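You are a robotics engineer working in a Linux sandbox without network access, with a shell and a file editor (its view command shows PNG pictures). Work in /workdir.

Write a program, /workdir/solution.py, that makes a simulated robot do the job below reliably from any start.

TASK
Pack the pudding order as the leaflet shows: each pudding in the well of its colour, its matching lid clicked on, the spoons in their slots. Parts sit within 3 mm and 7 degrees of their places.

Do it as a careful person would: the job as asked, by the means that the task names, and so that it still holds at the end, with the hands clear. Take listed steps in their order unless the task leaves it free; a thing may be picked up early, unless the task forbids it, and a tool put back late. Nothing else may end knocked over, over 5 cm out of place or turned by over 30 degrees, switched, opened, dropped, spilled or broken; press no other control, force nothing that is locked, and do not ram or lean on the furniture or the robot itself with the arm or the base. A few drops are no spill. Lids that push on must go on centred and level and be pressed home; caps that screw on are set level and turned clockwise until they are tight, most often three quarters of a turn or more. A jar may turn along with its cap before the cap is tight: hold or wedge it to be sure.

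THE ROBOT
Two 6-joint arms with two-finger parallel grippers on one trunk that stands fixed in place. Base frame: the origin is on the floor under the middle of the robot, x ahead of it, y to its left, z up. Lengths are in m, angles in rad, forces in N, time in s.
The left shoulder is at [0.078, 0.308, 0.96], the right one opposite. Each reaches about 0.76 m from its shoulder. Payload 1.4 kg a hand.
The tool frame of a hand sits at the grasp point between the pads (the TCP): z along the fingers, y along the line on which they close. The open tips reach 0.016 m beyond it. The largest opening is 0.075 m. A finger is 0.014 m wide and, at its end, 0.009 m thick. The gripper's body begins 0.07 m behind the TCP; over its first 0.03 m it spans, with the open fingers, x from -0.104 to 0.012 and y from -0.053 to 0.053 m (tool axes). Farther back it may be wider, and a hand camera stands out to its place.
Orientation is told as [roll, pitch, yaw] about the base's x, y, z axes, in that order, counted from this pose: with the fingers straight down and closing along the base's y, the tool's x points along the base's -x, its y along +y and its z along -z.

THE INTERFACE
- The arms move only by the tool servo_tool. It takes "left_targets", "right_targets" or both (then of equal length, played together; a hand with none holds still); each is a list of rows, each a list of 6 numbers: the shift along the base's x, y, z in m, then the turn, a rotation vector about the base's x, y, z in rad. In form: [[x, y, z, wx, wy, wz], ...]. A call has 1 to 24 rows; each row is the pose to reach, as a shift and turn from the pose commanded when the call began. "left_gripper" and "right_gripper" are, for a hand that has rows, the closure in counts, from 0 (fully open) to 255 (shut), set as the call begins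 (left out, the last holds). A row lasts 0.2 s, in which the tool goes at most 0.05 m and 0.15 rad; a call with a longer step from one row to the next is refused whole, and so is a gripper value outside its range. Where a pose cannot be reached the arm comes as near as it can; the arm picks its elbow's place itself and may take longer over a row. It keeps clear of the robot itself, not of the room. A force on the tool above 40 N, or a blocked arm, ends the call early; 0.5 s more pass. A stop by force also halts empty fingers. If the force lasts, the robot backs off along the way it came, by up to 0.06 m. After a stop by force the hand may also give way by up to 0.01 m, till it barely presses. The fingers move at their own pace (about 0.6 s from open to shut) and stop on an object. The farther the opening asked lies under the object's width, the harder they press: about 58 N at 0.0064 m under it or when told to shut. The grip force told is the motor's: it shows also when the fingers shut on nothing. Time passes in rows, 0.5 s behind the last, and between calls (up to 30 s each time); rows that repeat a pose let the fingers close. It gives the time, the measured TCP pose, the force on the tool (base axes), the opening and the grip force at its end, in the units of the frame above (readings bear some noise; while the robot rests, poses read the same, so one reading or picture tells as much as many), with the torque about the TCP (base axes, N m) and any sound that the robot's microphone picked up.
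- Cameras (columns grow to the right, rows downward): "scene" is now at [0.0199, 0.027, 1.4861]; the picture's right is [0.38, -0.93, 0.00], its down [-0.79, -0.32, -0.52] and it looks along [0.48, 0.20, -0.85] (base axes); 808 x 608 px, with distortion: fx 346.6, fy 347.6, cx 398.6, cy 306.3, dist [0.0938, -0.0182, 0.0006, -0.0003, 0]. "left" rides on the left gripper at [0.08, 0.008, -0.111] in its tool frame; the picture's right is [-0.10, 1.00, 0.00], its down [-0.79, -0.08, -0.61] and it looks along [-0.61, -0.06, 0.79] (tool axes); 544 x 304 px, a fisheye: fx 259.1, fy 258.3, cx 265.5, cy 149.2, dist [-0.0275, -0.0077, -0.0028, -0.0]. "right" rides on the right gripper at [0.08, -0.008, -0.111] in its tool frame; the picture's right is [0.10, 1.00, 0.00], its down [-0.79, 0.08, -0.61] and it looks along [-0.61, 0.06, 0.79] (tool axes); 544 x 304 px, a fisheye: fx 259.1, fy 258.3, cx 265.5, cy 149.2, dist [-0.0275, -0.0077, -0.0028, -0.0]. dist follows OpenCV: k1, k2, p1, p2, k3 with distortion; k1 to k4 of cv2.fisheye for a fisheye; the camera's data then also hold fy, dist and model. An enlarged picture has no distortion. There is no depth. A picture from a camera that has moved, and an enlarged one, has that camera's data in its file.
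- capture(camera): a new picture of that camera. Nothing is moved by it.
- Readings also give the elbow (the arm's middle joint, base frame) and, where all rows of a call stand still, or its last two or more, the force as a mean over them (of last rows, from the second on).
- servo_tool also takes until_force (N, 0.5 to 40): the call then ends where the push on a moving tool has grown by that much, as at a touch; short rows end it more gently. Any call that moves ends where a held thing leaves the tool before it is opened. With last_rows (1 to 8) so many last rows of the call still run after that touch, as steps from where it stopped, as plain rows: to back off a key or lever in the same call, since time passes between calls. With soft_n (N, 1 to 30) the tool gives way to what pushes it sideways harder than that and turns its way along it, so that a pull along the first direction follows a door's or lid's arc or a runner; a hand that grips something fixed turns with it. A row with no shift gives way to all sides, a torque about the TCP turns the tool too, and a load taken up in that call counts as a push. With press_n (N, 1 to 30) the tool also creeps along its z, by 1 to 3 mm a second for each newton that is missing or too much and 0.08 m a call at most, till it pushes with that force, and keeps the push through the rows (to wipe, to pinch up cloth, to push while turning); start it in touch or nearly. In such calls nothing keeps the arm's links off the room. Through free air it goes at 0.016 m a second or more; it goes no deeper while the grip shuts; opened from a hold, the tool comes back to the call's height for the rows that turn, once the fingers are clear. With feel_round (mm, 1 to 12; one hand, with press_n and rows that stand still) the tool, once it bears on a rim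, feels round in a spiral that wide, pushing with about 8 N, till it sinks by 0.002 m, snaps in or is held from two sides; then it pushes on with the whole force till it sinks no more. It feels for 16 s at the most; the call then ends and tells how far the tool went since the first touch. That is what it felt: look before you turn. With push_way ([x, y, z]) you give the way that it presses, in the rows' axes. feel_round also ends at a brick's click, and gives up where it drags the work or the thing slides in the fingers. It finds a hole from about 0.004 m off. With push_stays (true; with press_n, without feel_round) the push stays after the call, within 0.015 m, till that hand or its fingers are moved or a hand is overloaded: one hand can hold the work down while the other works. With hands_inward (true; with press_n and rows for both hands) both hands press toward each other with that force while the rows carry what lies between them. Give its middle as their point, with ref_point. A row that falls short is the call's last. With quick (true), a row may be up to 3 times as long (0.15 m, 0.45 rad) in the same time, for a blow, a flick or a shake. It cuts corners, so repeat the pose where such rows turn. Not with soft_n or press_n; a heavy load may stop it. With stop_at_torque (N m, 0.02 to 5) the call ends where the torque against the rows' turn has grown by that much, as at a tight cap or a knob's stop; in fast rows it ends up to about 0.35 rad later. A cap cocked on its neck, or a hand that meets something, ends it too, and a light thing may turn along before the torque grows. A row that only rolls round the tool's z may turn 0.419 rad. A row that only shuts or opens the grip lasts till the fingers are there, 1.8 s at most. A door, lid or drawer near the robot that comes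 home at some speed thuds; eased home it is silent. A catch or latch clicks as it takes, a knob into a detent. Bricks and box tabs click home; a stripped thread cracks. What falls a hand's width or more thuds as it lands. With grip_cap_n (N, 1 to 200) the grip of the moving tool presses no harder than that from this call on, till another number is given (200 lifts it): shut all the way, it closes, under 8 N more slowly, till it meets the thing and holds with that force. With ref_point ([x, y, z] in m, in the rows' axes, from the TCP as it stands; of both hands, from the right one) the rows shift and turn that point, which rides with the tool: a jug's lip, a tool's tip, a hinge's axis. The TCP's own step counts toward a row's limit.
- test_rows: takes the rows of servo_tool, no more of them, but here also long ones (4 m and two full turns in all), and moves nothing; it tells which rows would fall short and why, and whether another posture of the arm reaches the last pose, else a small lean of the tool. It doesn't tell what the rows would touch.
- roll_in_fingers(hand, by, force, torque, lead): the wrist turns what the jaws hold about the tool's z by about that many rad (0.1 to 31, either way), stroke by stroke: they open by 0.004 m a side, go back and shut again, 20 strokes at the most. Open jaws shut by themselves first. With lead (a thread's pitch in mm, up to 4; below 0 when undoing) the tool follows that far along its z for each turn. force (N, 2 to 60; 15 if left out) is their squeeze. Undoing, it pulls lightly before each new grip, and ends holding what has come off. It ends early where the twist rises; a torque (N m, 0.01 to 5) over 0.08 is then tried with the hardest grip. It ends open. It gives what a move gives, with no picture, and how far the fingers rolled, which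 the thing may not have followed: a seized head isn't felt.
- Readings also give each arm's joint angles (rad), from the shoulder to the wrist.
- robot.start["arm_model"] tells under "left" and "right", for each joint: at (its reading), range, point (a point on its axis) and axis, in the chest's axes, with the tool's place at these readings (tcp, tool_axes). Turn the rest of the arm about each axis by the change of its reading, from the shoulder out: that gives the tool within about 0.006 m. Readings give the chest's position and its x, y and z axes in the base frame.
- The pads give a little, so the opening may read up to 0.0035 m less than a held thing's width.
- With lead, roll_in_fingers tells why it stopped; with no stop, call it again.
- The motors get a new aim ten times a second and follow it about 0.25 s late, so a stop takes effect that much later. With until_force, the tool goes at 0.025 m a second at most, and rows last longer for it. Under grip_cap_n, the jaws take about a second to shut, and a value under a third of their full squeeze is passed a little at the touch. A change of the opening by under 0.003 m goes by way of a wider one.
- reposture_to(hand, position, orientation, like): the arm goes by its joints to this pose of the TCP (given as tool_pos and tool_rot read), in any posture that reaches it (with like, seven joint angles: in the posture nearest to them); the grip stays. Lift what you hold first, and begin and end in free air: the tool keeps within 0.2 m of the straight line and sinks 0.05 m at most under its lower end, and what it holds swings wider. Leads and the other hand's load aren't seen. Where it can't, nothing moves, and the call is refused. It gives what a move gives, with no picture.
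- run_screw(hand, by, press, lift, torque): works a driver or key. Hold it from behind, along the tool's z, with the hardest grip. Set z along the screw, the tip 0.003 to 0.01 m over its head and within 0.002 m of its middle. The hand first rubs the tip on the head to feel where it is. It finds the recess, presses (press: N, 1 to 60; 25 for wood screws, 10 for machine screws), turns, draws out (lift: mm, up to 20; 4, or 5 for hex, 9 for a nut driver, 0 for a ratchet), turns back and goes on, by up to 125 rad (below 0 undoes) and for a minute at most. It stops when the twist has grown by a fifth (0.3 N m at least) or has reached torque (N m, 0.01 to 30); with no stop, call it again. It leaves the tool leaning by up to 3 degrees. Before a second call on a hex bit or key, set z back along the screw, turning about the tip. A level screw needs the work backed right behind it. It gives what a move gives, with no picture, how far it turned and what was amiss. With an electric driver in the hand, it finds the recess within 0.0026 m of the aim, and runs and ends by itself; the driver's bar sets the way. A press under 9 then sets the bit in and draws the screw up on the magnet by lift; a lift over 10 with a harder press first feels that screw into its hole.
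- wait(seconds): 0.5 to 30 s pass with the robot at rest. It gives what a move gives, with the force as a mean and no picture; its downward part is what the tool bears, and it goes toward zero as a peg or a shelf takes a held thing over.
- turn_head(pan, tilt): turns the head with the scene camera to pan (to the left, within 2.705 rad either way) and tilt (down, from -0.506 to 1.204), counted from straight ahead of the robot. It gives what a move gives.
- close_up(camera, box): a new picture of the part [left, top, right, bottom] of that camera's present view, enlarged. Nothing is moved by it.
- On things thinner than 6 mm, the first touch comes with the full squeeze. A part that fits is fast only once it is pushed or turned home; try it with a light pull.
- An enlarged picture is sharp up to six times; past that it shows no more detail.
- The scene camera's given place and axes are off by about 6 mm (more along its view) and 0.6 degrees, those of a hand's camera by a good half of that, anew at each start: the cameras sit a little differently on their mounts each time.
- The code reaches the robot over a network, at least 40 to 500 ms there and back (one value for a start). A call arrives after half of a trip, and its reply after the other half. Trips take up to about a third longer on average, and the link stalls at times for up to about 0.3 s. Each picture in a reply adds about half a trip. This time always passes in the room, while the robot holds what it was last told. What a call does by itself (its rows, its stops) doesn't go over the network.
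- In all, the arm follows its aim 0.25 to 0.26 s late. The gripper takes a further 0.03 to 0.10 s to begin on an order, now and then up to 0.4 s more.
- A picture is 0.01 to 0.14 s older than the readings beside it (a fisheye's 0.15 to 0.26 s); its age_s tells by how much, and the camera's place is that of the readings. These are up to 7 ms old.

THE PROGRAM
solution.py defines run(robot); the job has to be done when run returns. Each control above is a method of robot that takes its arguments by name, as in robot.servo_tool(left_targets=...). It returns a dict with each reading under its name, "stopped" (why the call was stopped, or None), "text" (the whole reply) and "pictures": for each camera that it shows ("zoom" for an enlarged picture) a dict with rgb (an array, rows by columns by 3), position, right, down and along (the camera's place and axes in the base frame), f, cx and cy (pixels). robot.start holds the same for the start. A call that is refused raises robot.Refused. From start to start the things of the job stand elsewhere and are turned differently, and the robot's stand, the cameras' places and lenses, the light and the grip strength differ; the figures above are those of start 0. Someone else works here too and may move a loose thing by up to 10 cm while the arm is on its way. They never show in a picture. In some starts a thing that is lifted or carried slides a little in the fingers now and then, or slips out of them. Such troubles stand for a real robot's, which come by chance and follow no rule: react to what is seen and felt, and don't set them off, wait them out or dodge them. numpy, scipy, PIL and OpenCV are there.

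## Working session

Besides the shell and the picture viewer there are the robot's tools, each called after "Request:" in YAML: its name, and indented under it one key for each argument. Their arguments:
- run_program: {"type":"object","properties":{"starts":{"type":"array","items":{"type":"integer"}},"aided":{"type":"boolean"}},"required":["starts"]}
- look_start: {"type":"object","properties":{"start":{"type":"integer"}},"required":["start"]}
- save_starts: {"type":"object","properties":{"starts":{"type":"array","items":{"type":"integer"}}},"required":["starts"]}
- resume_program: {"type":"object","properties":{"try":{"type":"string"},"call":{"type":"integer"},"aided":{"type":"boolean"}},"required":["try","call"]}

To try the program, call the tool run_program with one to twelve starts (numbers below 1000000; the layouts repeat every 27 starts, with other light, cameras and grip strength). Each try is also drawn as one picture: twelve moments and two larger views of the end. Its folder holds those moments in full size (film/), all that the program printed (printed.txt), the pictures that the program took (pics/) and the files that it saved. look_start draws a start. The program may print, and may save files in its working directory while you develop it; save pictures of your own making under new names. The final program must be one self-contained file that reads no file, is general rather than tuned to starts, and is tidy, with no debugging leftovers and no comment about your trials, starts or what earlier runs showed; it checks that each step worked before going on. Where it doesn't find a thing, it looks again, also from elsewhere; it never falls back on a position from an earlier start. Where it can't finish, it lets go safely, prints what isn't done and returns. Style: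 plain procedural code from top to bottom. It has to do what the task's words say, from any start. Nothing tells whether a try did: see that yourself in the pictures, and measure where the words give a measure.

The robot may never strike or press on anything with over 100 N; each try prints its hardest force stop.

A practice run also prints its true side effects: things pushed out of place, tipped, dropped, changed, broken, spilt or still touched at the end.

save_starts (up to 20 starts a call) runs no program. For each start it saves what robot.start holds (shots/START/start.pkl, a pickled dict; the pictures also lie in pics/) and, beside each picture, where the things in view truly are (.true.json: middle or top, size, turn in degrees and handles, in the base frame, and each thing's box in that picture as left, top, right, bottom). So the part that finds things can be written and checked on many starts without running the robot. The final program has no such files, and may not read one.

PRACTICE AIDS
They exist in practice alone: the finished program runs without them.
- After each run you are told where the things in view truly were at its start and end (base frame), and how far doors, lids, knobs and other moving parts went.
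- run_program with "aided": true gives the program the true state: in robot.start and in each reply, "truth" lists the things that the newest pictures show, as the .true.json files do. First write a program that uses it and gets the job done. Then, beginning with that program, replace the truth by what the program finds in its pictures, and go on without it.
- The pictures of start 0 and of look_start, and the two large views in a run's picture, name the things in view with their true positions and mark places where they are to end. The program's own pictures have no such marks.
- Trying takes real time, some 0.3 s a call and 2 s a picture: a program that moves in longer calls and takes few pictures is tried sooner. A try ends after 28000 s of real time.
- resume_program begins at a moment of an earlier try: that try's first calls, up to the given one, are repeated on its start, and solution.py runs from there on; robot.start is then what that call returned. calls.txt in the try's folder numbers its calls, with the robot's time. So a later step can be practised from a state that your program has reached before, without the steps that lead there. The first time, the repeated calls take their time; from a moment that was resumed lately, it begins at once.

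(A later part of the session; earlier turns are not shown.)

View /workdir/tmp/b.png

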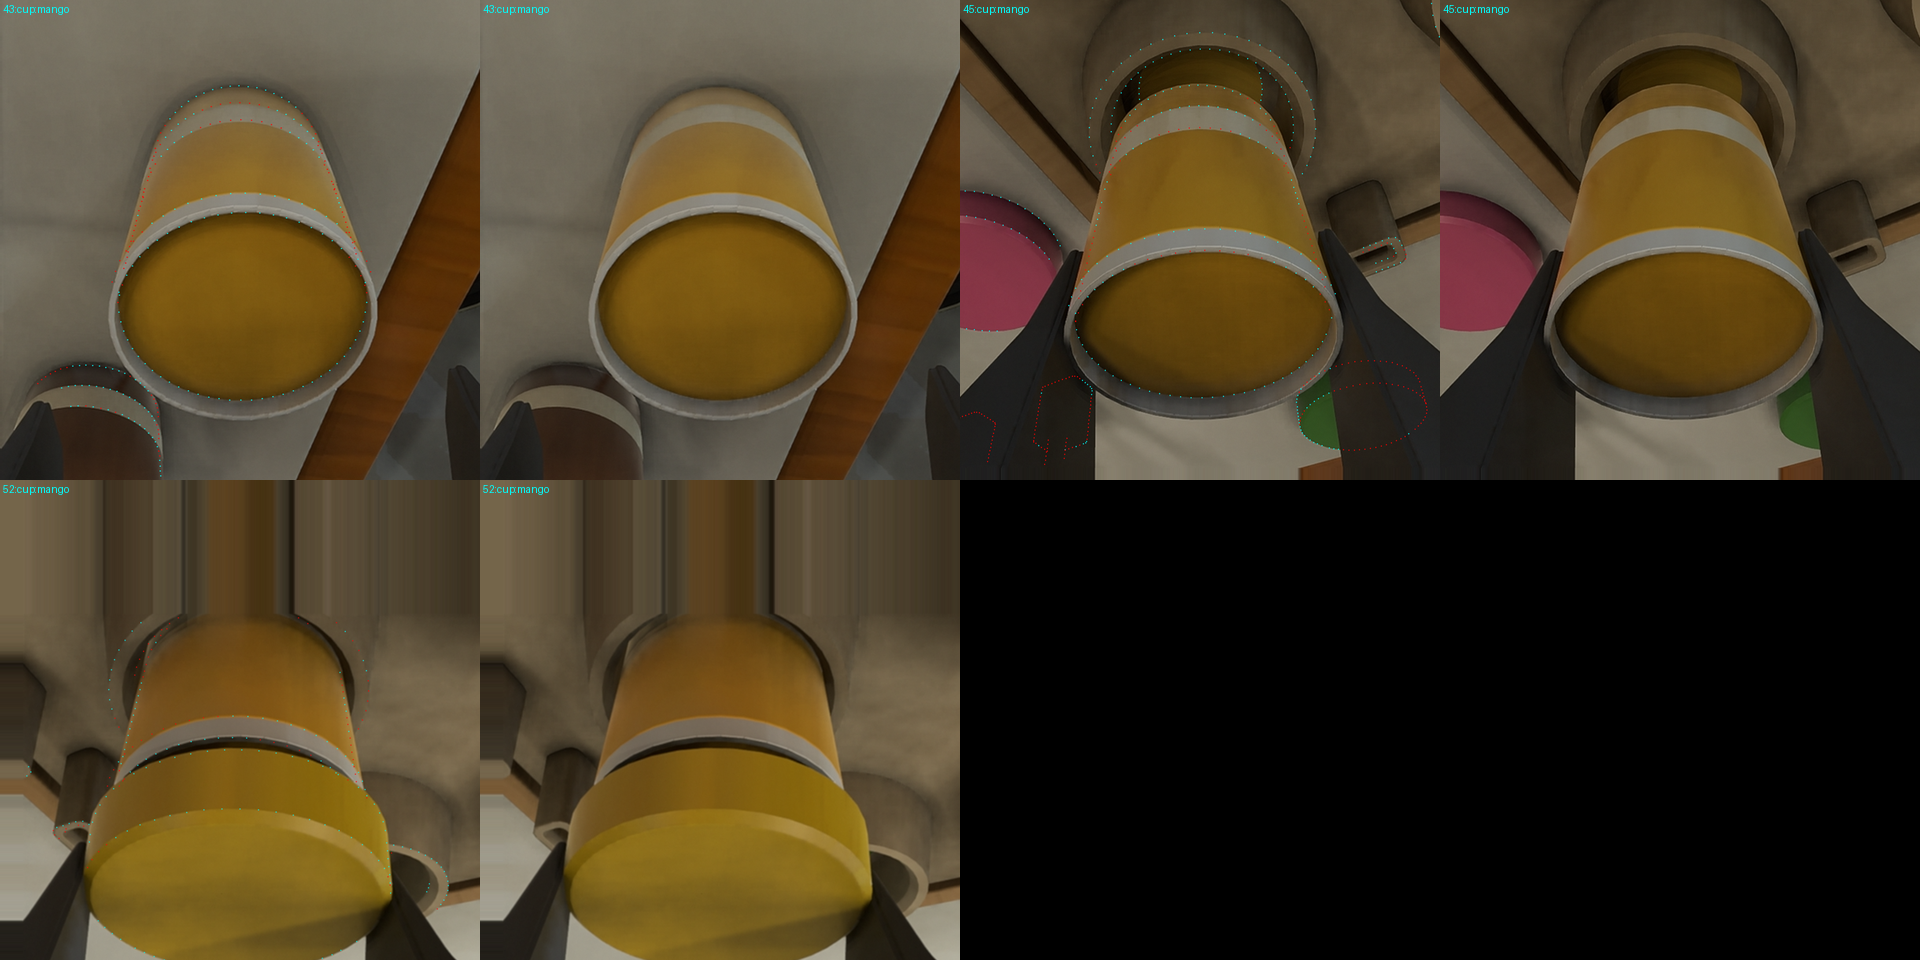

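```bash
cd /workdir; cat src/10_head.py src/20_shapes.py src/30_see.py
```

```text
"""Pack the pudding order in the leaflet's order: spoons, back puddings, front puddings, lids.

Every part is located by fitting a model of its edges to close-up pictures. The same fits tell how far
each hand truly is from its readings, so all goals are worked out as true poses (4x4 matrices in the
base frame) and turned into readings only when an arm moves. Things are named by pairs such as
("cup", "mango"), and world["poses"] holds the pose of each thing whose place is known.
"""
import functools
import itertools

import cv2
import numpy as np
from scipy.spatial.transform import Rotation

# The kit, in metres. A part's frame has its origin in the middle of its foot and z up. Places are given
# in the carrier's frame, whose x points from the wells to the spoon slots.
BOARD_Z = 0.748
BOARD_X, BOARD_Y = (-0.155, 0.265), (-0.38, 0.38)
LEAFLET_X = 0.30
FLOOR = 0.004
WELLS = {"matcha": (0.0255, 0.046), "mango": (0.0255, -0.046), "cocoa": (-0.0625, -0.046), "berry": (-0.0625, 0.046)}
SLOTS = [(0.0874, y) for y in (0.06, 0.02, -0.02, -0.06)]
STANDS = [(0.13, y) for y in (0.24, 0.18, -0.18, -0.24)]
HEIGHT = {"cup": 0.060, "lid": 0.014, "spoon": 0.095, "well": 0.028, "slot": 0.032, "stand": 0.028, "plate": 0.009}
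LID_SEAT = 0.049
PARTS = ("spoon", "cup", "lid")
CARRIER = ("plate", "well", "slot")
PLATE = ("plate", "carrier")

# Solid shapes as stacks of rounded blocks: half length, half width, corner radius, bore, bottom, top.
BLOCKS = {"cup": [(0, 0, 0.023, 0, 0, 0.02), (0, 0, 0.025, 0, 0.02, 0.045), (0, 0, 0.027, 0, 0.045, 0.06)],
          "lid": [(0, 0, 0.03, 0, 0, 0.014)],
          "spoon": [(0, 0.003, 0.0015, 0, 0, 0.066), (0, 0.0095, 0.0015, 0, 0.066, 0.095)],
          "well": [(0, 0, 0.031, 0.0245, 0, 0.028)],
          "slot": [(0.0035, 0.0068, 0.003, 0, 0, 0.032)],
          "stand": [(0.0045, 0.0078, 0.003, 0, 0, 0.028)],
          "plate": [(0.115, 0.103, 0, 0, 0, 0.009)],
          "deck": [(0.16, 0.43, 0, 0, 0, 0.895)],
          "hand": [(0.012, 0.053, 0, 0, -0.25, -0.06)]}

# Colours as the logarithm of red, green and blue over those of the board.
COLOURS = {("cup", "matcha"): (-0.52, -0.30, -0.97), ("cup", "mango"): (0.06, -0.16, -1.22),
           ("cup", "berry"): (-0.08, -0.49, -0.33), ("cup", "cocoa"): (-0.55, -0.91, -1.16),
           ("lid", "matcha"): (-0.84, -0.35, -1.01), ("lid", "mango"): (0.09, -0.10, -1.09),
           ("lid", "berry"): (0.10, -0.61, -0.26), ("lid", "cocoa"): (-0.70, -0.98, -1.08),
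           ("well", "matcha"): (-1.03, -0.69, -1.15), ("well", "mango"): (-0.22, -0.40, -1.25),
           ("well", "berry"): (-0.37, -1.00, -0.72), ("well", "cocoa"): (-1.01, -1.24, -1.34),
           PLATE: (-0.19, -0.28, -0.44)}

# The arm: link lengths, the wrist's place in the tool frame, and the joints' ranges.
ARMS = ("left", "right")
ARM_BASE = {"left": np.array([0.06, 0.3, 0.96]), "right": np.array([0.06, -0.3, 0.96])}
SHOULDER_OUT, UPPER_ARM, FOREARM, WRIST_LINK = 0.02, 0.264, 0.2522, 0.074
WRIST_IN_TOOL = np.array([-0.044, 0.0, -0.166])
JOINT_LOW = np.array([-2.5, -1.536, 0.035, -1.536, -1.536, -2.059])
JOINT_HIGH = np.array([2.5, 2.059, 3.054, 1.536, 1.536, 2.059])
FULL_OPENING = 0.075
POINTING_DOWN = np.diag([-1.0, 1.0, -1.0])
UP = np.array([0.0, 0.0, 1.0])


# ---------------------------------------------------------------- poses

def turn(vector):
    return Rotation.from_rotvec(vector).as_matrix()


def turn_vector(matrix):
    return Rotation.from_matrix(matrix).as_rotvec()


def length(vectors):
    return np.linalg.norm(vectors, axis=-1)


def unit(vectors):
    return vectors / (length(vectors)[..., None] + 1e-12)


def wrapped(angle):
    return (angle + np.pi) % (2 * np.pi) - np.pi


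def pose_of(position=(0, 0, 0), axes=np.eye(3)):
    pose = np.eye(4)
    pose[:3, :3], pose[:3, 3] = axes, position
    return pose


def spin(angle):
    return pose_of(axes=turn(UP * angle))


def inverse(pose):
    return pose_of(-pose[:3, 3] @ pose[:3, :3], pose[:3, :3].T)


def placed(pose, points):
    return np.asarray(points) @ pose[:3, :3].T + pose[:3, 3]


def seen_from(pose, points):
    return (points - pose[:3, 3]) @ pose[:3, :3]


def shifted(poses, shift):
    poses = poses.copy()
    poses[..., :3, 3] += shift
    return poses


def nudged(poses, twists):
    """The poses after a shift and a turn about their own origins, both in base axes."""
    poses = shifted(poses, twists[..., :3])
    poses[..., :3, :3] = turn(twists[..., 3:]) @ poses[..., :3, :3]
    return poses


def twist_between(start, end):
    return np.r_[end[:3, 3] - start[:3, 3], turn_vector(end[:3, :3] @ start[:3, :3].T)]


def heading(pose):
    return np.arctan2(-pose[0, 1], pose[1, 1])


def lean(pose):
    return np.arccos(np.clip(pose[2, 2], -1, 1))


def tool_axes(yaw, tilt):
    """Fingers down, then tilted forward about the line on which they close, then turned about the vertical."""
    return turn(UP * yaw) @ turn([0, -tilt, 0]) @ POINTING_DOWN


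def named(poses, *kinds):
    return [name for name in poses if name[0] in kinds]


def middle(poses, name):
    return placed(poses[name], UP * HEIGHT.get(name[0], 0) / 2)


def on_carrier(poses, place, height=0.0):
    return poses[PLATE] @ pose_of([*place, height])


# ---------------------------------------------------------------- shapes
# An edge sample is a row of five vectors: its point, its direction, a normal that must face the camera and
# one that must not for it to show, and its cue: how the colour on its left differs from that on its right.

TOP, BOTTOM, OUTSIDE, INSIDE, CHAMFER, ANY = (0, 1), (0, -1), (1, 0), (-1, 0), (0.6, 0.8), (0, 0)
BRIGHTER = np.ones(3)
BIRCH = np.array([0.7, 0.3, -0.65])


def outline(radius, half_x=0.0, half_y=0.0, count=64):
    angles = (np.arange(count) + 0.5) * 2 * np.pi / count
    circle = np.c_[np.cos(angles), np.sin(angles)]
    return np.sign(circle) * (half_x, half_y) + radius * circle


def line_edges(starts, ends, facing, averted, cue):
    counts = np.maximum(1, np.round(length(ends - starts) / 0.002)).astype(int)
    shares = np.concatenate([(np.arange(count) + 0.5) / count for count in counts])[:, None]
    rows = np.stack(np.broadcast_arrays(starts, ends - starts, facing, averted, unit(cue)), 1).repeat(counts, 0)
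    rows[:, 0] += shares * rows[:, 1]
    rows[:, 1] = unit(rows[:, 1])
    return rows


def rim_edges(points, height, facing, averted, cue):
    """A level, counter-clockwise rim. Its normals are given by their outward and upward parts."""
    starts = np.c_[points, np.full(len(points), height)]
    ends = np.roll(starts, -1, 0)
    out = unit(np.cross(ends - starts, UP))
    return line_edges(starts, ends, facing[0] * out + facing[1] * UP, averted[0] * out + averted[1] * UP, cue)


def side_edges(lower, low, upper, high, cue):
    """The silhouettes of a wall between two rims."""
    starts, ends = np.c_[lower, np.full(len(lower), low)], np.c_[upper, np.full(len(upper), high)]
    after = unit(np.cross(np.roll(starts, -1, 0) - starts, ends - starts))
    before = np.roll(after, 1, 0)
    return np.vstack([line_edges(starts, ends, before, after, cue), line_edges(starts, ends, after, before, -cue)])


def slab_edges(points, low, high, cue):
    return np.vstack([rim_edges(points, high, TOP, OUTSIDE, cue), rim_edges(points, high, OUTSIDE, TOP, -cue),
                      rim_edges(points, low, OUTSIDE, BOTTOM, cue), rim_edges(points, low, BOTTOM, OUTSIDE, -cue),
                      side_edges(points, low, points, high, cue)])


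def cup_edges(tint):
    def wall(height):
        return outline(0.0214 + 0.075 * height)

    return np.vstack([rim_edges(outline(0.0256), 0.056, INSIDE, ANY, tint),
                      rim_edges(outline(0.0255), 0.060, TOP, INSIDE, tint),
                      rim_edges(outline(0.0272), 0.0565, OUTSIDE, ANY, -tint),
                      rim_edges(wall(0.0196), 0.0196, OUTSIDE, ANY, tint),
                      rim_edges(wall(0.010), 0.010, OUTSIDE, ANY, -tint),
                      rim_edges(wall(0), 0, OUTSIDE, BOTTOM, tint),
                      side_edges(wall(0.022), 0.022, wall(0.054), 0.054, tint)])


def lid_edges(tint):
    skirt = outline(0.03)
    return np.vstack([rim_edges(outline(0.028), 0.014, TOP, CHAMFER, tint),
                      rim_edges(skirt, 0.0125, CHAMFER, OUTSIDE, tint),
                      rim_edges(skirt, 0.0125, OUTSIDE, ANY, BRIGHTER),
                      rim_edges(skirt, 0, OUTSIDE, BOTTOM, tint),
                      side_edges(skirt, 0.001, skirt, 0.012, tint)])


def spoon_edges():
    bowl = np.linspace(-1.19, np.pi + 1.19, 33)
    shape = np.vstack([np.c_[np.linspace(-0.004, 0.004, 9), np.zeros(9)],
                       np.c_[0.011 * np.cos(bowl), 0.079 + 0.016 * np.sin(bowl)]])
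    edges = slab_edges(shape, -0.0015, 0.0015, BIRCH)
    edges[:, :4] = np.roll(edges[:, :4], 1, 2)
    return edges


def finger_edges(side):
    """The outline of a fingertip as the hand's camera sees it; the origin is on the pad."""
    corners = np.array([(-0.02, 0, -0.0028), (-0.006, 0, 0.015), (0.006, 0, 0.0152), (0.006, 0.0023, 0.0152),
                        (0.006, 0.0069, -0.0098), (0.006, 0.012, -0.0225)]) * (1, side, 1)
    return line_edges(corners[:-1], corners[1:], np.array([1.0, 0, -1]), 0 * UP, side * BRIGHTER)


@functools.cache
def edges_of(name):
    kind, label = name
    tint = np.array(COLOURS.get(name, (0, 0, 0)), float)
    tint -= 0.8 * tint.mean()
    if kind == "cup":
        return cup_edges(tint)
    if kind == "lid":
        return lid_edges(tint)
    if kind == "spoon":
        return spoon_edges()
    if kind == "finger":
        return finger_edges(label[1])
    if kind == "stand":
        return slab_edges(outline(0.003, 0.0045, 0.00775, 16), 0, 0.028, -BRIGHTER)
    if kind == "well":
        return np.vstack([rim_edges(outline(0.030), 0.0282, TOP, ANY, BRIGHTER),
                          rim_edges(outline(0.0245), 0.0252, (-0.65, 0.76), ANY, -BRIGHTER),
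                          rim_edges(outline(0.0179, count=32), 0.0045, TOP, ANY, tint)])
    if kind == "slot":
        return np.vstack([rim_edges(outline(0.003, 0.00335, 0.0067, 8), 0.032, TOP, ANY, BRIGHTER),
                          rim_edges(outline(0.001, 0.0026, 0.00605, 4), 0.031, TOP, ANY, -BRIGHTER)])
    edges = rim_edges(outline(0.012, 0.0903, 0.0777, 24), 0.0045, TOP, ANY, 0 * BRIGHTER)
    return edges[(np.abs(edges[:, 0, :2]) > (0.068, 0.056)).all(1)]


def distance_to(kind, points):
    """The distance of points, given in a thing's own frame, from that thing; negative inside it."""
    x, y, z = np.moveaxis(points, -1, 0)
    nearest = np.inf
    for half_x, half_y, radius, bore, bottom, top in BLOCKS[kind]:
        along, across = np.abs(x) - half_x, np.abs(y) - half_y
        beside = np.hypot(np.maximum(along, 0), np.maximum(across, 0)) + np.minimum(np.maximum(along, across), 0)
        beside = np.maximum(beside - radius, bore - beside) if bore else beside - radius
        above = np.maximum(z - top, bottom - z)
        gap = np.hypot(np.maximum(beside, 0), np.maximum(above, 0)) + np.minimum(np.maximum(beside, above), 0)
        nearest = np.minimum(nearest, gap)
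    return nearest


def blocks_view(name, points):
    """Which of these points, given in a thing's own frame, lie inside it."""
    if name[0] != "finger":
        return distance_to(name[0], points) < 0
    x, y, z = np.moveaxis(points * (1, name[1][1], 1), -1, 0)
    return ((z < 0.019) & (z > -0.07) & (x < 0.008) & (x > np.minimum(z - 0.025, 2 * z))
            & (y > -0.0015) & (y < np.maximum(0.0075 - 0.18 * z, 0.005 - 0.45 * z)))


# ---------------------------------------------------------------- pictures

def camera_pose(picture):
    axes = np.array([picture["right"], picture["down"], picture["along"]]).T
    return pose_of(picture["position"], turn(turn_vector(axes)))


def close_up(robot, world, camera, points):
    """An enlarged picture that takes in these points, as far as the camera can see them."""
    lens, name = robot.start["pictures"][camera], ("camera", camera)
    size, centre = np.array(lens["rgb"].shape[1::-1]), np.array([lens["cx"], lens["cy"]])
    local = seen_from(world["poses"][name], points)
    flat = np.clip(local[:, :2] / np.maximum(local[:, 2:], 0.01), -1.4, 1.4)

    def raw_pixels(spots):
        radius = length(spots)
        bent = np.arctan(radius) if lens["model"] == "fisheye" else radius
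        bent = bent * (1 + lens["dist"][0] * bent ** 2 + lens["dist"][1] * bent ** 4)
        return centre + lens["f"] * unit(spots) * bent[:, None]

    low, high = flat.min(0), flat.max(0)
    aim, half = (low + high) / 2, np.maximum((high - low) / 2, 0.1)
    if camera != "scene":
        # A hand's close-up is a square as wide as its box, so a wider box also sees farther up and down.
        aim[1] = np.clip(aim[1], -0.5, 0.5)
        half = np.array([max(half[0], aim[1] - low[1], high[1] - aim[1]), 0.08])
    corners = raw_pixels(aim + half * np.array([(-1, -1), (1, -1), (1, 1), (-1, 1)]))
    box = np.r_[np.clip(corners.min(0), 0, size - 24), np.clip(corners.max(0), 24, size)]
    picture = robot.close_up(camera=camera, box=box.round().astype(int).tolist())["pictures"]["zoom"]
    return {"camera": name, "given": camera_pose(picture), "f": picture["f"],
            "centre": np.array([picture["cx"], picture["cy"]]),
            "image": cv2.GaussianBlur(picture["rgb"].astype(np.float32) + 8, (0, 0), 0.8)}


def ball(centre, radius):
    return centre + radius * np.vstack([np.eye(3), -np.eye(3)])


def project(poses, view, points):
    local = seen_from(poses[view["camera"]], points)
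    return view["f"] * local[..., :2] / np.maximum(local[..., 2:], 1e-3) + view["centre"]


def in_picture(view, pixels, border=4):
    return ((pixels > border) & (pixels < np.array(view["image"].shape[1::-1]) - 1 - border)).all(-1)


def colours_at(view, pixels):
    pixels = pixels.astype(np.float32)
    return cv2.remap(view["image"], pixels[..., 0], pixels[..., 1], cv2.INTER_LINEAR, borderMode=cv2.BORDER_REPLICATE)


def unobstructed(poses, view, points, owner=None):
    """Which points no known thing hides from the camera."""
    rays = unit(poses[view["camera"]][:3, 3] - points)
    steps = np.arange(0.004, 0.14, 0.0025)[:, None] * (1.5 if view["camera"][1] == "scene" else 1)
    free = np.ones(len(points), bool)
    for name in named(poses, *PARTS, "well", "slot", "stand", "finger"):
        if name == owner and name[0] != "well":
            continue
        offsets = middle(poses, name) - points
        radius = {"finger": 0.12, "slot": 0.021, "stand": 0.02, "well": 0.036}.get(name[0], 0.048)
        near = free & (length(offsets - rays * np.clip((offsets * rays).sum(1), 0, 0.2)[:, None]) < radius)
        if near.any():
            free[near] = ~blocks_view(name, seen_from(poses[name], points[near, None] + steps * rays[near, None])).any(1)
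    return free


def visible_edges(poses, view, name):
    edges = edges_of(name)
    to_camera = seen_from(poses[name], poses[view["camera"]][:3, 3]) - edges[:, 0]
    edges = edges[((edges[:, 2] * to_camera).sum(1) > 0) & ((edges[:, 3] * to_camera).sum(1) <= 0)
                  & (np.abs((edges[:, 1] * unit(to_camera)).sum(1)) < 0.97)]
    edges = edges[in_picture(view, project(poses, view, placed(poses[name], edges[:, 0])))]
    return edges[unobstructed(poses, view, placed(poses[name], edges[:, 0]), name)]


def edges_in_picture(poses, view, name, edges):
    """The pixels of edge samples, and the unit normals that point to their left."""
    pixels = project(poses, view, placed(poses[name], edges[:, 0]))
    along = unit(project(poses, view, placed(poses[name], edges[:, 0] + 1e-4 * edges[:, 1])) - pixels)
    return pixels, along[:, ::-1] * (1, -1)


def contrast(steps, cues):
    """How well colour steps (samples, ..., 3) answer the samples' cues; any step answers a zero cue."""
    strength = np.einsum("n...c,nc->n...", steps, cues)
    uncued = ~cues.any(1)
    strength[uncued] = length(steps[uncued])
    return strength


# ---------------------------------------------------------------- fitting
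# A mover is a group of things that may be off together, by about so much along and about a frame's axes.
# A match ties edge samples of one thing to the pixels where one view shows them.

def mover(names, frame, shift, tilt):
    return {"names": list(names), "frame": frame, "sigma": np.r_[np.ones(3) * shift, np.ones(3) * tilt],
            "moved": np.zeros(6)}


def on_board_mover(poses, names, shift, yaw=1e-4):
    return mover(names, pose_of(middle(poses, names[0])), (shift, shift, 0.0002), (0.002, 0.002, yaw))


def nearest_edges(poses, view, name, edges, reach):
    """Match each sample to the best edge that lies within so many pixels of it."""
    pixels, normals = edges_in_picture(poses, view, name, edges)
    offsets = np.arange(-reach - 1, reach + 1.01, 0.5)
    line = pixels[:, None] + offsets[:, None] * normals[:, None]
    profile = sum(colours_at(view, line + slide * normals[:, None, ::-1] * (1, -1)) for slide in (-1.5, 0, 1.5))
    strength = contrast((profile[:, 2:] - profile[:, :-2]) / profile.mean(1, keepdims=True), edges[:, 4])
    before, here, after, offsets = strength[:, :-2], strength[:, 1:-1], strength[:, 2:], offsets[2:-2]
    merit = np.where((here >= before) & (here > after) & (here > 0.015), np.sqrt(np.abs(here)), 0)
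    best = np.arange(len(edges)), (merit * np.exp(-(offsets / reach) ** 2)).argmax(1)
    bend = np.minimum(before[best] - 2 * here[best] + after[best], -1e-6)
    offset = offsets[best[1]] + 0.25 * (before[best] - after[best]) / bend
    found = merit[best] > 0
    return {"view": view, "name": name, "points": edges[found, 0], "normals": normals[found], "offsets": offset[found],
            "pixels": (pixels + offset[:, None] * normals)[found]}


def swept_edges(poses, view, names, span):
    """Match these things' edges as one pattern, which may lie up to span away across the line of sight."""
    shown = {name: visible_edges(poses, view, name) for name in names}
    stride = 1 + sum(map(len, shown.values())) // 220
    shown = {name: edges[::stride] for name, edges in shown.items() if len(edges)}
    if not shown:
        return []
    points = np.vstack([placed(poses[name], edges[:, 0]) for name, edges in shown.items()])
    cues = np.vstack([edges[:, 4] for edges in shown.values()]).astype(np.float32)

    # Look at the pattern square on, at one pixel a millimetre.
    eye = poses[view["camera"]]
    sight = unit(seen_from(eye, points)).mean(0)
    distance = np.median(length(points - eye[:3, 3]))
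    aimed = turn(unit(np.cross(UP, sight)) * np.arccos(unit(sight)[2]))
    frontal = {"camera": "frontal", "f": 1000 * distance, "centre": np.zeros(2)}
    posed = {**poses, "frontal": eye @ pose_of(axes=aimed)}
    spots, normals = map(np.vstack, zip(*(edges_in_picture(posed, frontal, *item) for item in shown.items())))

    def original(pixels):
        rays = np.dstack([pixels, np.full(pixels.shape[:2], frontal["f"])]) @ aimed.T
        return view["f"] * rays[..., :2] / np.maximum(rays[..., 2:], 1) + view["centre"]

    steps = int(1000 * span)
    spots = np.clip(spots, -400, 400)
    corner = np.floor(1.2 * spots.min(0).clip(max=0) - steps - 0.2 * np.abs(spots).max() - 2)
    size = 1.2 * spots.max(0).clip(min=0) + steps + 0.2 * np.abs(spots).max() + 3 - corner
    grid = np.dstack(np.meshgrid(np.arange(size[0]), np.arange(size[1]))) + corner
    smooth = {"image": cv2.GaussianBlur(view["image"], (0, 0), 0.5 * view["f"] / frontal["f"])}
    image = cv2.GaussianBlur(np.log(colours_at(smooth, original(grid))), (0, 0), 0.8)
    slopes = [np.lib.stride_tricks.sliding_window_view(slope, (2 * steps + 1, 2 * steps + 1), (0, 1))
              for slope in np.gradient(image, axis=(1, 0))]
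    shifts = np.arange(-steps, steps + 1)
    likely = 1 - 0.2 * (shifts ** 2 + shifts[:, None] ** 2) / steps ** 2

    # A wide pattern is also tried a little turned, nearer and farther.
    extent = np.sqrt((spots ** 2).sum(1).mean())
    count = min(2, int(extent * span / distance / 3))
    variants = np.arange(-count, count + 1) * 0.2 * span / distance / max(count, 1)
    best = (-np.inf,)
    for roll, scale in itertools.product(2 * variants, 1 + variants):
        tried = scale * spots @ turn(UP * roll)[:2, :2]
        columns, rows = np.clip(np.round(tried - corner - steps).astype(int), 0, np.array(slopes[0].shape[1::-1]) - 1).T
        across = sum(slope[rows, columns] * normal[:, None, None, None]
                     for slope, normal in zip(slopes, normals.T.astype(np.float32)))
        score = np.tanh(contrast(np.moveaxis(across, 1, -1), cues) / 0.04).mean(0) * likely
        row, column = np.unravel_index(score.argmax(), score.shape)
        best = max(best, (score.max(), (tried + (shifts[column], shifts[row])).tolist()))
    targets = np.split(original(np.array([best[1]]))[0], np.cumsum([len(edges) for edges in shown.values()]))
    return [{"view": view, "name": name, "points": edges[:, 0], "pixels": pixels, "normals": np.tile(way, (len(edges), 1))}
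            for (name, edges), pixels in zip(shown.items(), targets) for way in np.eye(2)]


def settle_matches(poses, movers, matches, tolerance, noise):
    """Move the movers, as little as their sigmas suggest, so that the matches agree."""
    sigma = np.concatenate([one["sigma"] for one in movers])
    for _ in range(3):
        normal, pull = np.diag(sigma ** -2.0), -np.concatenate([one["moved"] for one in movers]) / sigma ** 2
        for match in matches:
            view, normals = match["view"], match["normals"]
            points = placed(poses[match["name"]], match["points"])
            local = seen_from(poses[view["camera"]], points)
            errors = ((project(poses, view, points) - match["pixels"]) * normals).sum(1)
            slopes = view["f"] / local[:, 2:] * np.c_[normals, -(normals * local[:, :2]).sum(1) / local[:, 2]]
            slopes = slopes @ poses[view["camera"]][:3, :3].T
            jacobian = np.zeros((len(points), len(movers), 6))
            for number, one in enumerate(movers):
                sign = (match["name"] in one["names"]) - (view["camera"] in one["names"])
                if sign:
                    axes, origin = one["frame"][:3, :3], one["frame"][:3, 3]
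                    jacobian[:, number] = sign * np.c_[slopes @ axes, np.cross(points - origin, slopes) @ axes]
            jacobian = jacobian.reshape(len(points), len(sigma))
            weights = noise ** -2.0 / (1 + (errors / tolerance) ** 2)
            normal += jacobian.T @ (jacobian * weights[:, None])
            pull -= jacobian.T @ (errors * weights)
        for one, step in zip(movers, np.linalg.solve(normal, pull).reshape(-1, 6)):
            frame = one["frame"] @ pose_of(step[:3], turn(step[3:]))
            for name in one["names"]:
                poses[name] = frame @ inverse(one["frame"]) @ poses[name]
            one["frame"], one["moved"] = frame, one["moved"] + step


def fit(poses, views, names, movers, sweeps=()):
    """Fit these things to the views. Each sweep (view, names, span) first finds some of them roughly.
    Gives the new poses and, for each view and thing, how many edge samples should show and how many do."""
    poses, rough = dict(poses), []
    for view, group, span in sweeps:
        rough = [match for match in rough if match["view"] is not view or match["name"] not in group]
        rough += swept_edges(poses, view, group, span)
        settle_matches(poses, movers, rough, np.inf, 6.0)
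    for reaches in ((9, 7, 5), (4, 3, 2.5, 2.5)):
        shown = [(view, name, visible_edges(poses, view, name)) for view in views for name in names]
        shown = [item for item in shown if len(item[2])]
        for reach in reaches:
            settle_matches(poses, movers, [nearest_edges(poses, *item, reach) for item in shown], reach / 4, 2.0)
    support = {(view["camera"][1], name): np.zeros(2) for view in views for name in names}
    for view, name, edges in shown:
        offsets = nearest_edges(poses, view, name, edges, 3)["offsets"]
        support[view["camera"][1], name] += len(edges), (np.abs(offsets) < 1.3).sum()
    return poses, support


def backing(support, camera, names):
    """The share of these things' edge samples that a camera confirmed; small samples count for less."""
    expected, confirmed = sum((support.get((camera, name), 0) for name in names), np.zeros(2))
    return confirmed / max(expected, 0.5 * expected + 12)
```

```bash
cd /workdir; cat src/35_arm.py src/40_find.py
```

```text
# ---------------------------------------------------------------- the arms and their errors

def arm_posture(arm, tools):
    """For an array of tool poses: the joint angles, the reach that is left over, and each joint's axis and place."""
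    tool_x, tool_z = tools[:, :3, 0], tools[:, :3, 2]
    wrist = tools[:, :3, 3] + tools[:, :3, :3] @ WRIST_IN_TOOL
    outward = unit((wrist - ARM_BASE[arm]) * (1, 1, 0))
    sideways = np.cross(UP, outward)

    def raised(angle):
        return np.sin(angle)[:, None] * outward + np.cos(angle)[:, None] * UP

    pitch = np.arctan2((tool_z * outward).sum(1), tool_z[:, 2]) % (2 * np.pi)
    swing = np.arcsin(np.clip((tool_z * sideways).sum(1), -1, 1))
    unrolled = raised(pitch + np.pi / 2)
    roll = np.arctan2((tool_x * np.cross(tool_z, unrolled)).sum(1), (tool_x * unrolled).sum(1))
    near_end, far_end = ARM_BASE[arm] + SHOULDER_OUT * outward, wrist - WRIST_LINK * raised(pitch)
    span = far_end - near_end
    bend = np.arccos(np.clip((length(span) ** 2 - UPPER_ARM ** 2 - FOREARM ** 2) / (2 * UPPER_ARM * FOREARM), -1, 1))
    shoulder = (np.arctan2((span * outward).sum(1), span[:, 2])
                - np.arctan2(FOREARM * np.sin(bend), UPPER_ARM + FOREARM * np.cos(bend)))
    elbow = bend + 0.24
    return {"joints": np.c_[np.arctan2(outward[:, 1], outward[:, 0]), shoulder, elbow, pitch - shoulder - elbow, swing, roll],
            "spare": UPPER_ARM + FOREARM - length(span),
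            "axes": np.stack(np.broadcast_arrays(UP, sideways, sideways, sideways, unrolled, tool_z), 1),
            "places": np.stack(np.broadcast_arrays(ARM_BASE[arm], near_end, near_end + UPPER_ARM * raised(shoulder),
                                                   far_end, wrist, wrist), 1)}


def error_modes(arm, tools):
    """Twists of the tool, each of a likely size, that come from an offset in a joint, the hand or the base."""
    posture = arm_posture(arm, tools)
    axes = posture["axes"] * np.array([0.008, 0.008, 0.01, 0.015, 0.015, 0.03])[:, None]
    modes = np.zeros((len(tools), 12, 6))
    modes[:, :6] = np.dstack([np.cross(axes, tools[:, None, :3, 3] - posture["places"]), axes])
    modes[:, 6:9, 3:] = 0.035 * tools[:, :3, :3].transpose(0, 2, 1)
    modes[:, 9:, :3] = 0.008 * np.eye(3)
    return modes


def trust_in_last_look(hand, readings):
    apart = (length(readings[:, :3, 3] - hand["seen at"][:3, 3]) / 0.25) ** 2
    return np.exp(-apart - ((readings[:, :3, :3] - hand["seen at"][:3, :3]) ** 2).sum((1, 2)) / 3)


def reading_error(world, arm, readings):
    """The twists that lead from readings to true poses: a model fitted to all looks, plus the last one's rest."""
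    hand = world[arm]
    return (np.linalg.solve(hand["normal"], hand["pull"]) @ error_modes(arm, readings)
            + trust_in_last_look(hand, readings)[:, None] * hand["rest"])


def reading_for(world, arm, tools):
    return nudged(tools, -reading_error(world, arm, tools))


def learn_error(world, arm, true_pose):
    hand = world[arm]
    error, modes = twist_between(hand["reading"], true_pose), error_modes(arm, hand["reading"][None])[0]
    weighted = modes / np.repeat([0.003, 0.008], 3) ** 2
    hand["normal"], hand["pull"] = hand["normal"] + weighted @ modes.T, hand["pull"] + weighted @ error
    hand["rest"], hand["seen at"] = error - np.linalg.solve(hand["normal"], hand["pull"]) @ modes, hand["reading"]


def doubt(world, arm):
    """How far off the hand's estimated pose may be: a shift and a turn."""
    hand = world[arm]
    modes = error_modes(arm, hand["reading"][None])[0]
    spread = np.sqrt(np.diag(modes.T @ np.linalg.solve(hand["normal"], modes))).reshape(2, 3).max(1)
    return np.hypot(spread, np.array([0.005, 0.012]) * (1 - 0.6 * trust_in_last_look(hand, hand["reading"][None])))


def fingers(arm):
    return [("finger", (arm, side)) for side in (1, -1)]


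def refresh(world):
    """Put the hands, and all that rides on them, where the readings say they truly are."""
    poses = world["poses"]
    for arm in ARMS:
        hand = world[arm]
        tool = nudged(hand["reading"], reading_error(world, arm, hand["reading"][None])[0])
        poses["hand", arm], poses["camera", arm] = tool, tool @ hand["mount"]
        for name in fingers(arm):
            poses[name] = tool @ pose_of([0, name[1][1] * max(hand["opening"], 0.003) / 2, 0])
        if hand["holds"]:
            poses[hand["holds"]] = tool @ hand["grip"]


def read_pose(reply, arm):
    axes = Rotation.from_euler("xyz", reply[arm + "_tool_rot"]).as_matrix() @ POINTING_DOWN
    return pose_of(reply[arm + "_tool_pos"], axes)


def take_readings(world, reply):
    for arm in ARMS:
        world[arm].update(reading=read_pose(reply, arm), opening=reply[arm + "_gripper_width"])
    refresh(world)


def new_world(start):
    """All that is known of the room. "holder" tells what a part sits in or on; None stands for the board."""
    world = {"poses": {("deck", "robot"): np.eye(4), ("camera", "scene"): camera_pose(start["pictures"]["scene"])},
             "holder": {}, "scene error": np.eye(4)}
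    for arm in ARMS:
        mount = inverse(read_pose(start, arm)) @ camera_pose(start["pictures"][arm])
        world[arm] = {"given mount": mount, "mount": mount, "calibrated": False, "normal": np.eye(12),
                      "pull": np.zeros(12), "rest": np.zeros(6), "seen at": np.eye(4), "holds": None, "grip": None}
    take_readings(world, start)
    return world


# ---------------------------------------------------------------- finding things

def take_view(robot, world, camera, points):
    view = close_up(robot, world, camera, points)
    if camera == "scene":
        world["poses"]["camera", "scene"] = view["given"] @ world["scene error"]
    else:
        world[camera]["reading"] = view["given"] @ inverse(world[camera]["given mount"])
        refresh(world)
    return view


def plan_view(poses, view, frame, xs, ys):
    """The logarithm of the colours on a frame's level plane, which of them are in view, and their places."""
    points = placed(frame, np.dstack([*np.meshgrid(xs, ys), np.zeros((len(ys), len(xs)))]))
    pixels = project(poses, view, points)
    return np.log(colours_at(view, pixels)), in_picture(view, pixels), points


def carrier_poses(plate):
    poses = {PLATE: plate}
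    poses.update({("well", flavour): on_carrier(poses, place) for flavour, place in WELLS.items()})
    poses.update({("slot", number): on_carrier(poses, place) for number, place in enumerate(SLOTS)})
    poses.update({("stand", number): on_carrier(poses, place) for number, place in enumerate(STANDS)})
    return poses


def carrier_guesses(poses, view):
    """Places where four spots differ from the middle between them as the wells' colours do from the pulp."""
    cell, hub = 0.004, np.mean(list(WELLS.values()), 0)
    colours, seen, points = plan_view(poses, view, pose_of(UP * (BOARD_Z + FLOOR)),
                                      np.arange(0.1, 0.9, cell), np.arange(-0.7, 0.7, cell))
    colours = cv2.GaussianBlur(colours, (0, 0), 1.2)
    guesses = []
    for yaw in np.radians(np.arange(-180, 180, 8)):
        misfit = np.where(seen, 0.0, np.inf)
        for flavour, place in WELLS.items():
            step = np.round(turn(UP * yaw)[:2, :2] @ (place - hub) / cell).astype(int)
            off = np.roll(colours, -step, (1, 0)) - colours - np.subtract(COLOURS["well", flavour], COLOURS[PLATE])
            misfit += ((off - 0.6 * off.mean(2, keepdims=True)) ** 2).sum(2)
        centre = points.reshape(-1, 3)[misfit.argmin()]
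        guesses.append((misfit.min(), pose_of([*centre[:2], BOARD_Z]) @ spin(yaw) @ pose_of([*-hub, 0])))
    return [pose for _, pose in sorted(guesses, key=lambda guess: guess[0])[:4]]


def fit_carrier(world, view, guess, span):
    """Fit the carrier and the scene camera's error to a view; keep them if the picture bears them out."""
    poses = {**world["poses"], **carrier_poses(guess)}
    group = named(poses, *CARRIER)
    movers = [on_board_mover(poses, group + named(poses, "stand"), 0.03, 0.1),
              mover([view["camera"]], poses[view["camera"]], 0.007, 0.008)]
    poses, support = fit(poses, [view], group, movers, [(view, group, span)])
    if backing(support, "scene", group) < 0.6:
        return False
    world["poses"], world["scene error"] = poses, inverse(view["given"]) @ poses[view["camera"]]
    return True


def find_carrier(robot, world):
    for pan in (None, 0.4, -0.4, 0.0):
        if pan is not None:
            robot.turn_head(pan=pan, tilt=1.0)
        ahead = placed(world["poses"]["camera", "scene"], [(-0.7, -0.5, 1), (0.7, 0.5, 1)])
        view = take_view(robot, world, "scene", ahead)
        if any(fit_carrier(world, view, guess, 0.025) for guess in carrier_guesses(world["poses"], view)):
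            view = take_view(robot, world, "scene", ball(middle(world["poses"], PLATE), 0.16))
            if fit_carrier(world, view, world["poses"][PLATE], 0.01):
                return True
    return False


def hues(colours):
    red, green, blue = np.moveaxis(np.asarray(colours), -1, 0)
    return np.stack([red - green, (red + green) / 2 - blue, 0.13 * (red + green + blue)], -1)


def coloured_spots(poses, view):
    """For each flavour, the middles of the largest patches of its colour on the board."""
    cell = 0.002
    xs, ys = (np.arange(low - 0.02, high + 0.02, cell) for low, high in (BOARD_X, BOARD_Y))
    colours, seen, points = plan_view(poses, view, shifted(poses[PLATE], UP * 0.02), xs, ys)
    seen &= distance_to("plate", seen_from(poses[PLATE], points) * (1, 1, 0)) > 0
    if seen.sum() < 1000:
        return {}
    light = colours[seen].sum(1)
    hue = hues(colours - np.median(colours[seen][light >= np.median(light)], 0))
    samples = named(COLOURS, "cup", "lid")
    likeness = unit(hue) @ unit(hues([COLOURS[name] for name in samples])).T
    flavours = np.array([name[1] for name in samples])[likeness.argmax(2)]
    spots = {flavour: [] for flavour in WELLS}
    for flavour in WELLS:
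        mask = (seen & (flavours == flavour) & (likeness.max(2) > 0.85) & (length(hue) > 0.22)).astype(np.uint8)
        depth = cv2.distanceTransform(cv2.morphologyEx(mask, cv2.MORPH_CLOSE, np.ones((3, 3))), cv2.DIST_L2, 3) * cell
        while depth.max() > 0.009 and len(spots[flavour]) < 5:
            spots[flavour].append(points.reshape(-1, 3)[depth.argmax()])
            depth[length(points - spots[flavour][-1]) < 0.045] = 0
    return spots


def search_board(world, view, wanted):
    """Look for these cups and lids all over the board; gives those that are not found."""
    poses, missing = world["poses"], []
    spots = coloured_spots(poses, view) if wanted else {}
    eye = poses[view["camera"]][:3, 3]
    for name in wanted:
        best = (0.6, None)
        for spot in spots.get(name[1], []):
            centre = eye + (spot - eye) * (BOARD_Z + 0.7 * HEIGHT[name[0]] - eye[2]) / (spot[2] - eye[2])
            tried = {other: pose for other, pose in poses.items() if other not in wanted or other not in missing + [name]}
            tried[name] = pose_of([*centre[:2], BOARD_Z])
            slack = mover([view["camera"]], poses[view["camera"]], 0.003, 1e-4)
            tried, support = fit(tried, [view], [name], [on_board_mover(tried, [name], 0.03), slack], [(view, [name], 0.025)])
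            if backing(support, view["camera"][1], [name]) > best[0]:
                best = backing(support, view["camera"][1], [name]), tried[name]
        if best[1] is None:
            missing.append(name)
        else:
            poses[name], world["holder"][name] = best[1], None
    return missing


def part_movers(world, names, target=None):
    """Movers for what may sit a little off its known pose; the target may be farther off."""
    poses, movers = world["poses"], []
    for name in named(names, "stand", *PARTS):
        holder = world["holder"].get(name)
        if name[0] == "stand":
            movers.append(on_board_mover(poses, [name], 0.001))
        elif holder is None:
            movers.append(on_board_mover(poses, [name], 0.03 if name == target else 0.003))
        elif holder[0] == "hand":
            movers.append(mover([name], poses[holder], (0.004, 0.002, 0.004), (0.015, 0.06, 0.015)))
        else:
            movers.append(mover([name], poses[name], (0.001, 0.001, 0.003 if name == target else 0.0005), 0.02))
    return movers


def adopt(world, poses, support, cameras, names):
    """Keep the fitted poses of the things that a camera confirmed, and tell which these are."""
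    confirmed = [name for name in names if max(backing(support, camera, [name]) for camera in cameras) > 0.55]
    world["poses"].update({name: poses[name] for name in confirmed})
    return confirmed


def survey(robot, world):
    """Check the whole board with the scene camera. Gives the parts that it confirms or newly finds."""
    halves = [[(x, y, z) for x in BOARD_X for y in (end, -0.1 * end) for z in (0, 0.06)] for end in BOARD_Y]
    views = [take_view(robot, world, "scene", placed(world["poses"][PLATE], half)) for half in halves]
    names = named(world["poses"], *CARRIER, "stand", *PARTS)
    camera = ("camera", "scene")
    movers = [mover([camera], world["poses"][camera], 0.003, 0.004)] + part_movers(world, names)
    poses, support = fit(world["poses"], views, names, movers)
    if backing(support, "scene", named(names, "well", "slot")) > 0.55:
        world["poses"][camera], world["scene error"] = poses[camera], inverse(views[0]["given"]) @ poses[camera]
    confirmed = adopt(world, poses, support, ["scene"], named(names, "stand", *PARTS))
    wanted = missing = [name for name in named(COLOURS, "cup", "lid")
                        if name not in confirmed and world["holder"].get(name) is None]
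    for view in views:
        missing = search_board(world, view, missing)
    return confirmed + [name for name in wanted if name not in missing]


def calibrate_mount(robot, world, arm):
    """Find where the hand's camera truly sits from the outline of the open fingertips."""
    poses, hand, tips = world["poses"], world[arm], fingers(arm)
    view = take_view(robot, world, arm, np.vstack([ball(poses[name][:3, 3], 0.03) for name in tips]))
    near = {name: poses[name] for name in [view["camera"], *tips]}
    near, support = fit(near, [view], tips, [mover([view["camera"]], near[view["camera"]], 0.004, 0.005)], [(view, tips, 0.014)])
    if min(backing(support, arm, [name]) for name in tips) > 0.7:
        hand.update(mount=inverse(poses["hand", arm]) @ near[view["camera"]], calibrated=True)
        refresh(world)


def look(robot, world, arm, points, target=None, with_scene=False):
    """Fit the hand, what it holds and the things around these points. Gives the things that were confirmed."""
    hand, held = world[arm], world[arm]["holds"]
    shift, tilt = doubt(world, arm)
    span = min(0.05, 2 * (shift + 0.2 * tilt))
    views = [take_view(robot, world, arm, np.vstack([ball(point, span) for point in points]))]
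    if with_scene:
        views.append(take_view(robot, world, "scene", ball(np.mean(points, 0), 0.09)))
    poses = world["poses"]
    around = [name for name in named(poses, *CARRIER, "stand", *PARTS)
              if name != held and length(middle(poses, name) - np.mean(points, 0)) < 0.25]
    riding = [("hand", arm), ("camera", arm), *fingers(arm)] + [held] * bool(held)
    names = around + [held] * bool(held)
    movers = [mover(riding, poses["hand", arm], shift, tilt), mover([("camera", "scene")], poses["camera", "scene"], 0.002, 0.003)]
    sweeps = [(view, around, reach) for view, reach in zip(views, (span, 0.005))] + [(view, [held], 0.008) for view in views if held]
    if target in around and world["holder"].get(target) is None:
        sweeps.append((views[0], [target], 0.02))
    poses, support = fit(poses, views, names, movers + part_movers(world, names, target), sweeps)
    if backing(support, arm, around) < 0.45:
        return []
    learn_error(world, arm, poses["hand", arm])
    confirmed = adopt(world, poses, support, [arm, "scene"], names)
    if held in confirmed:
        hand["grip"] = inverse(poses["hand", arm]) @ poses[held]
    refresh(world)
    return confirmed
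```

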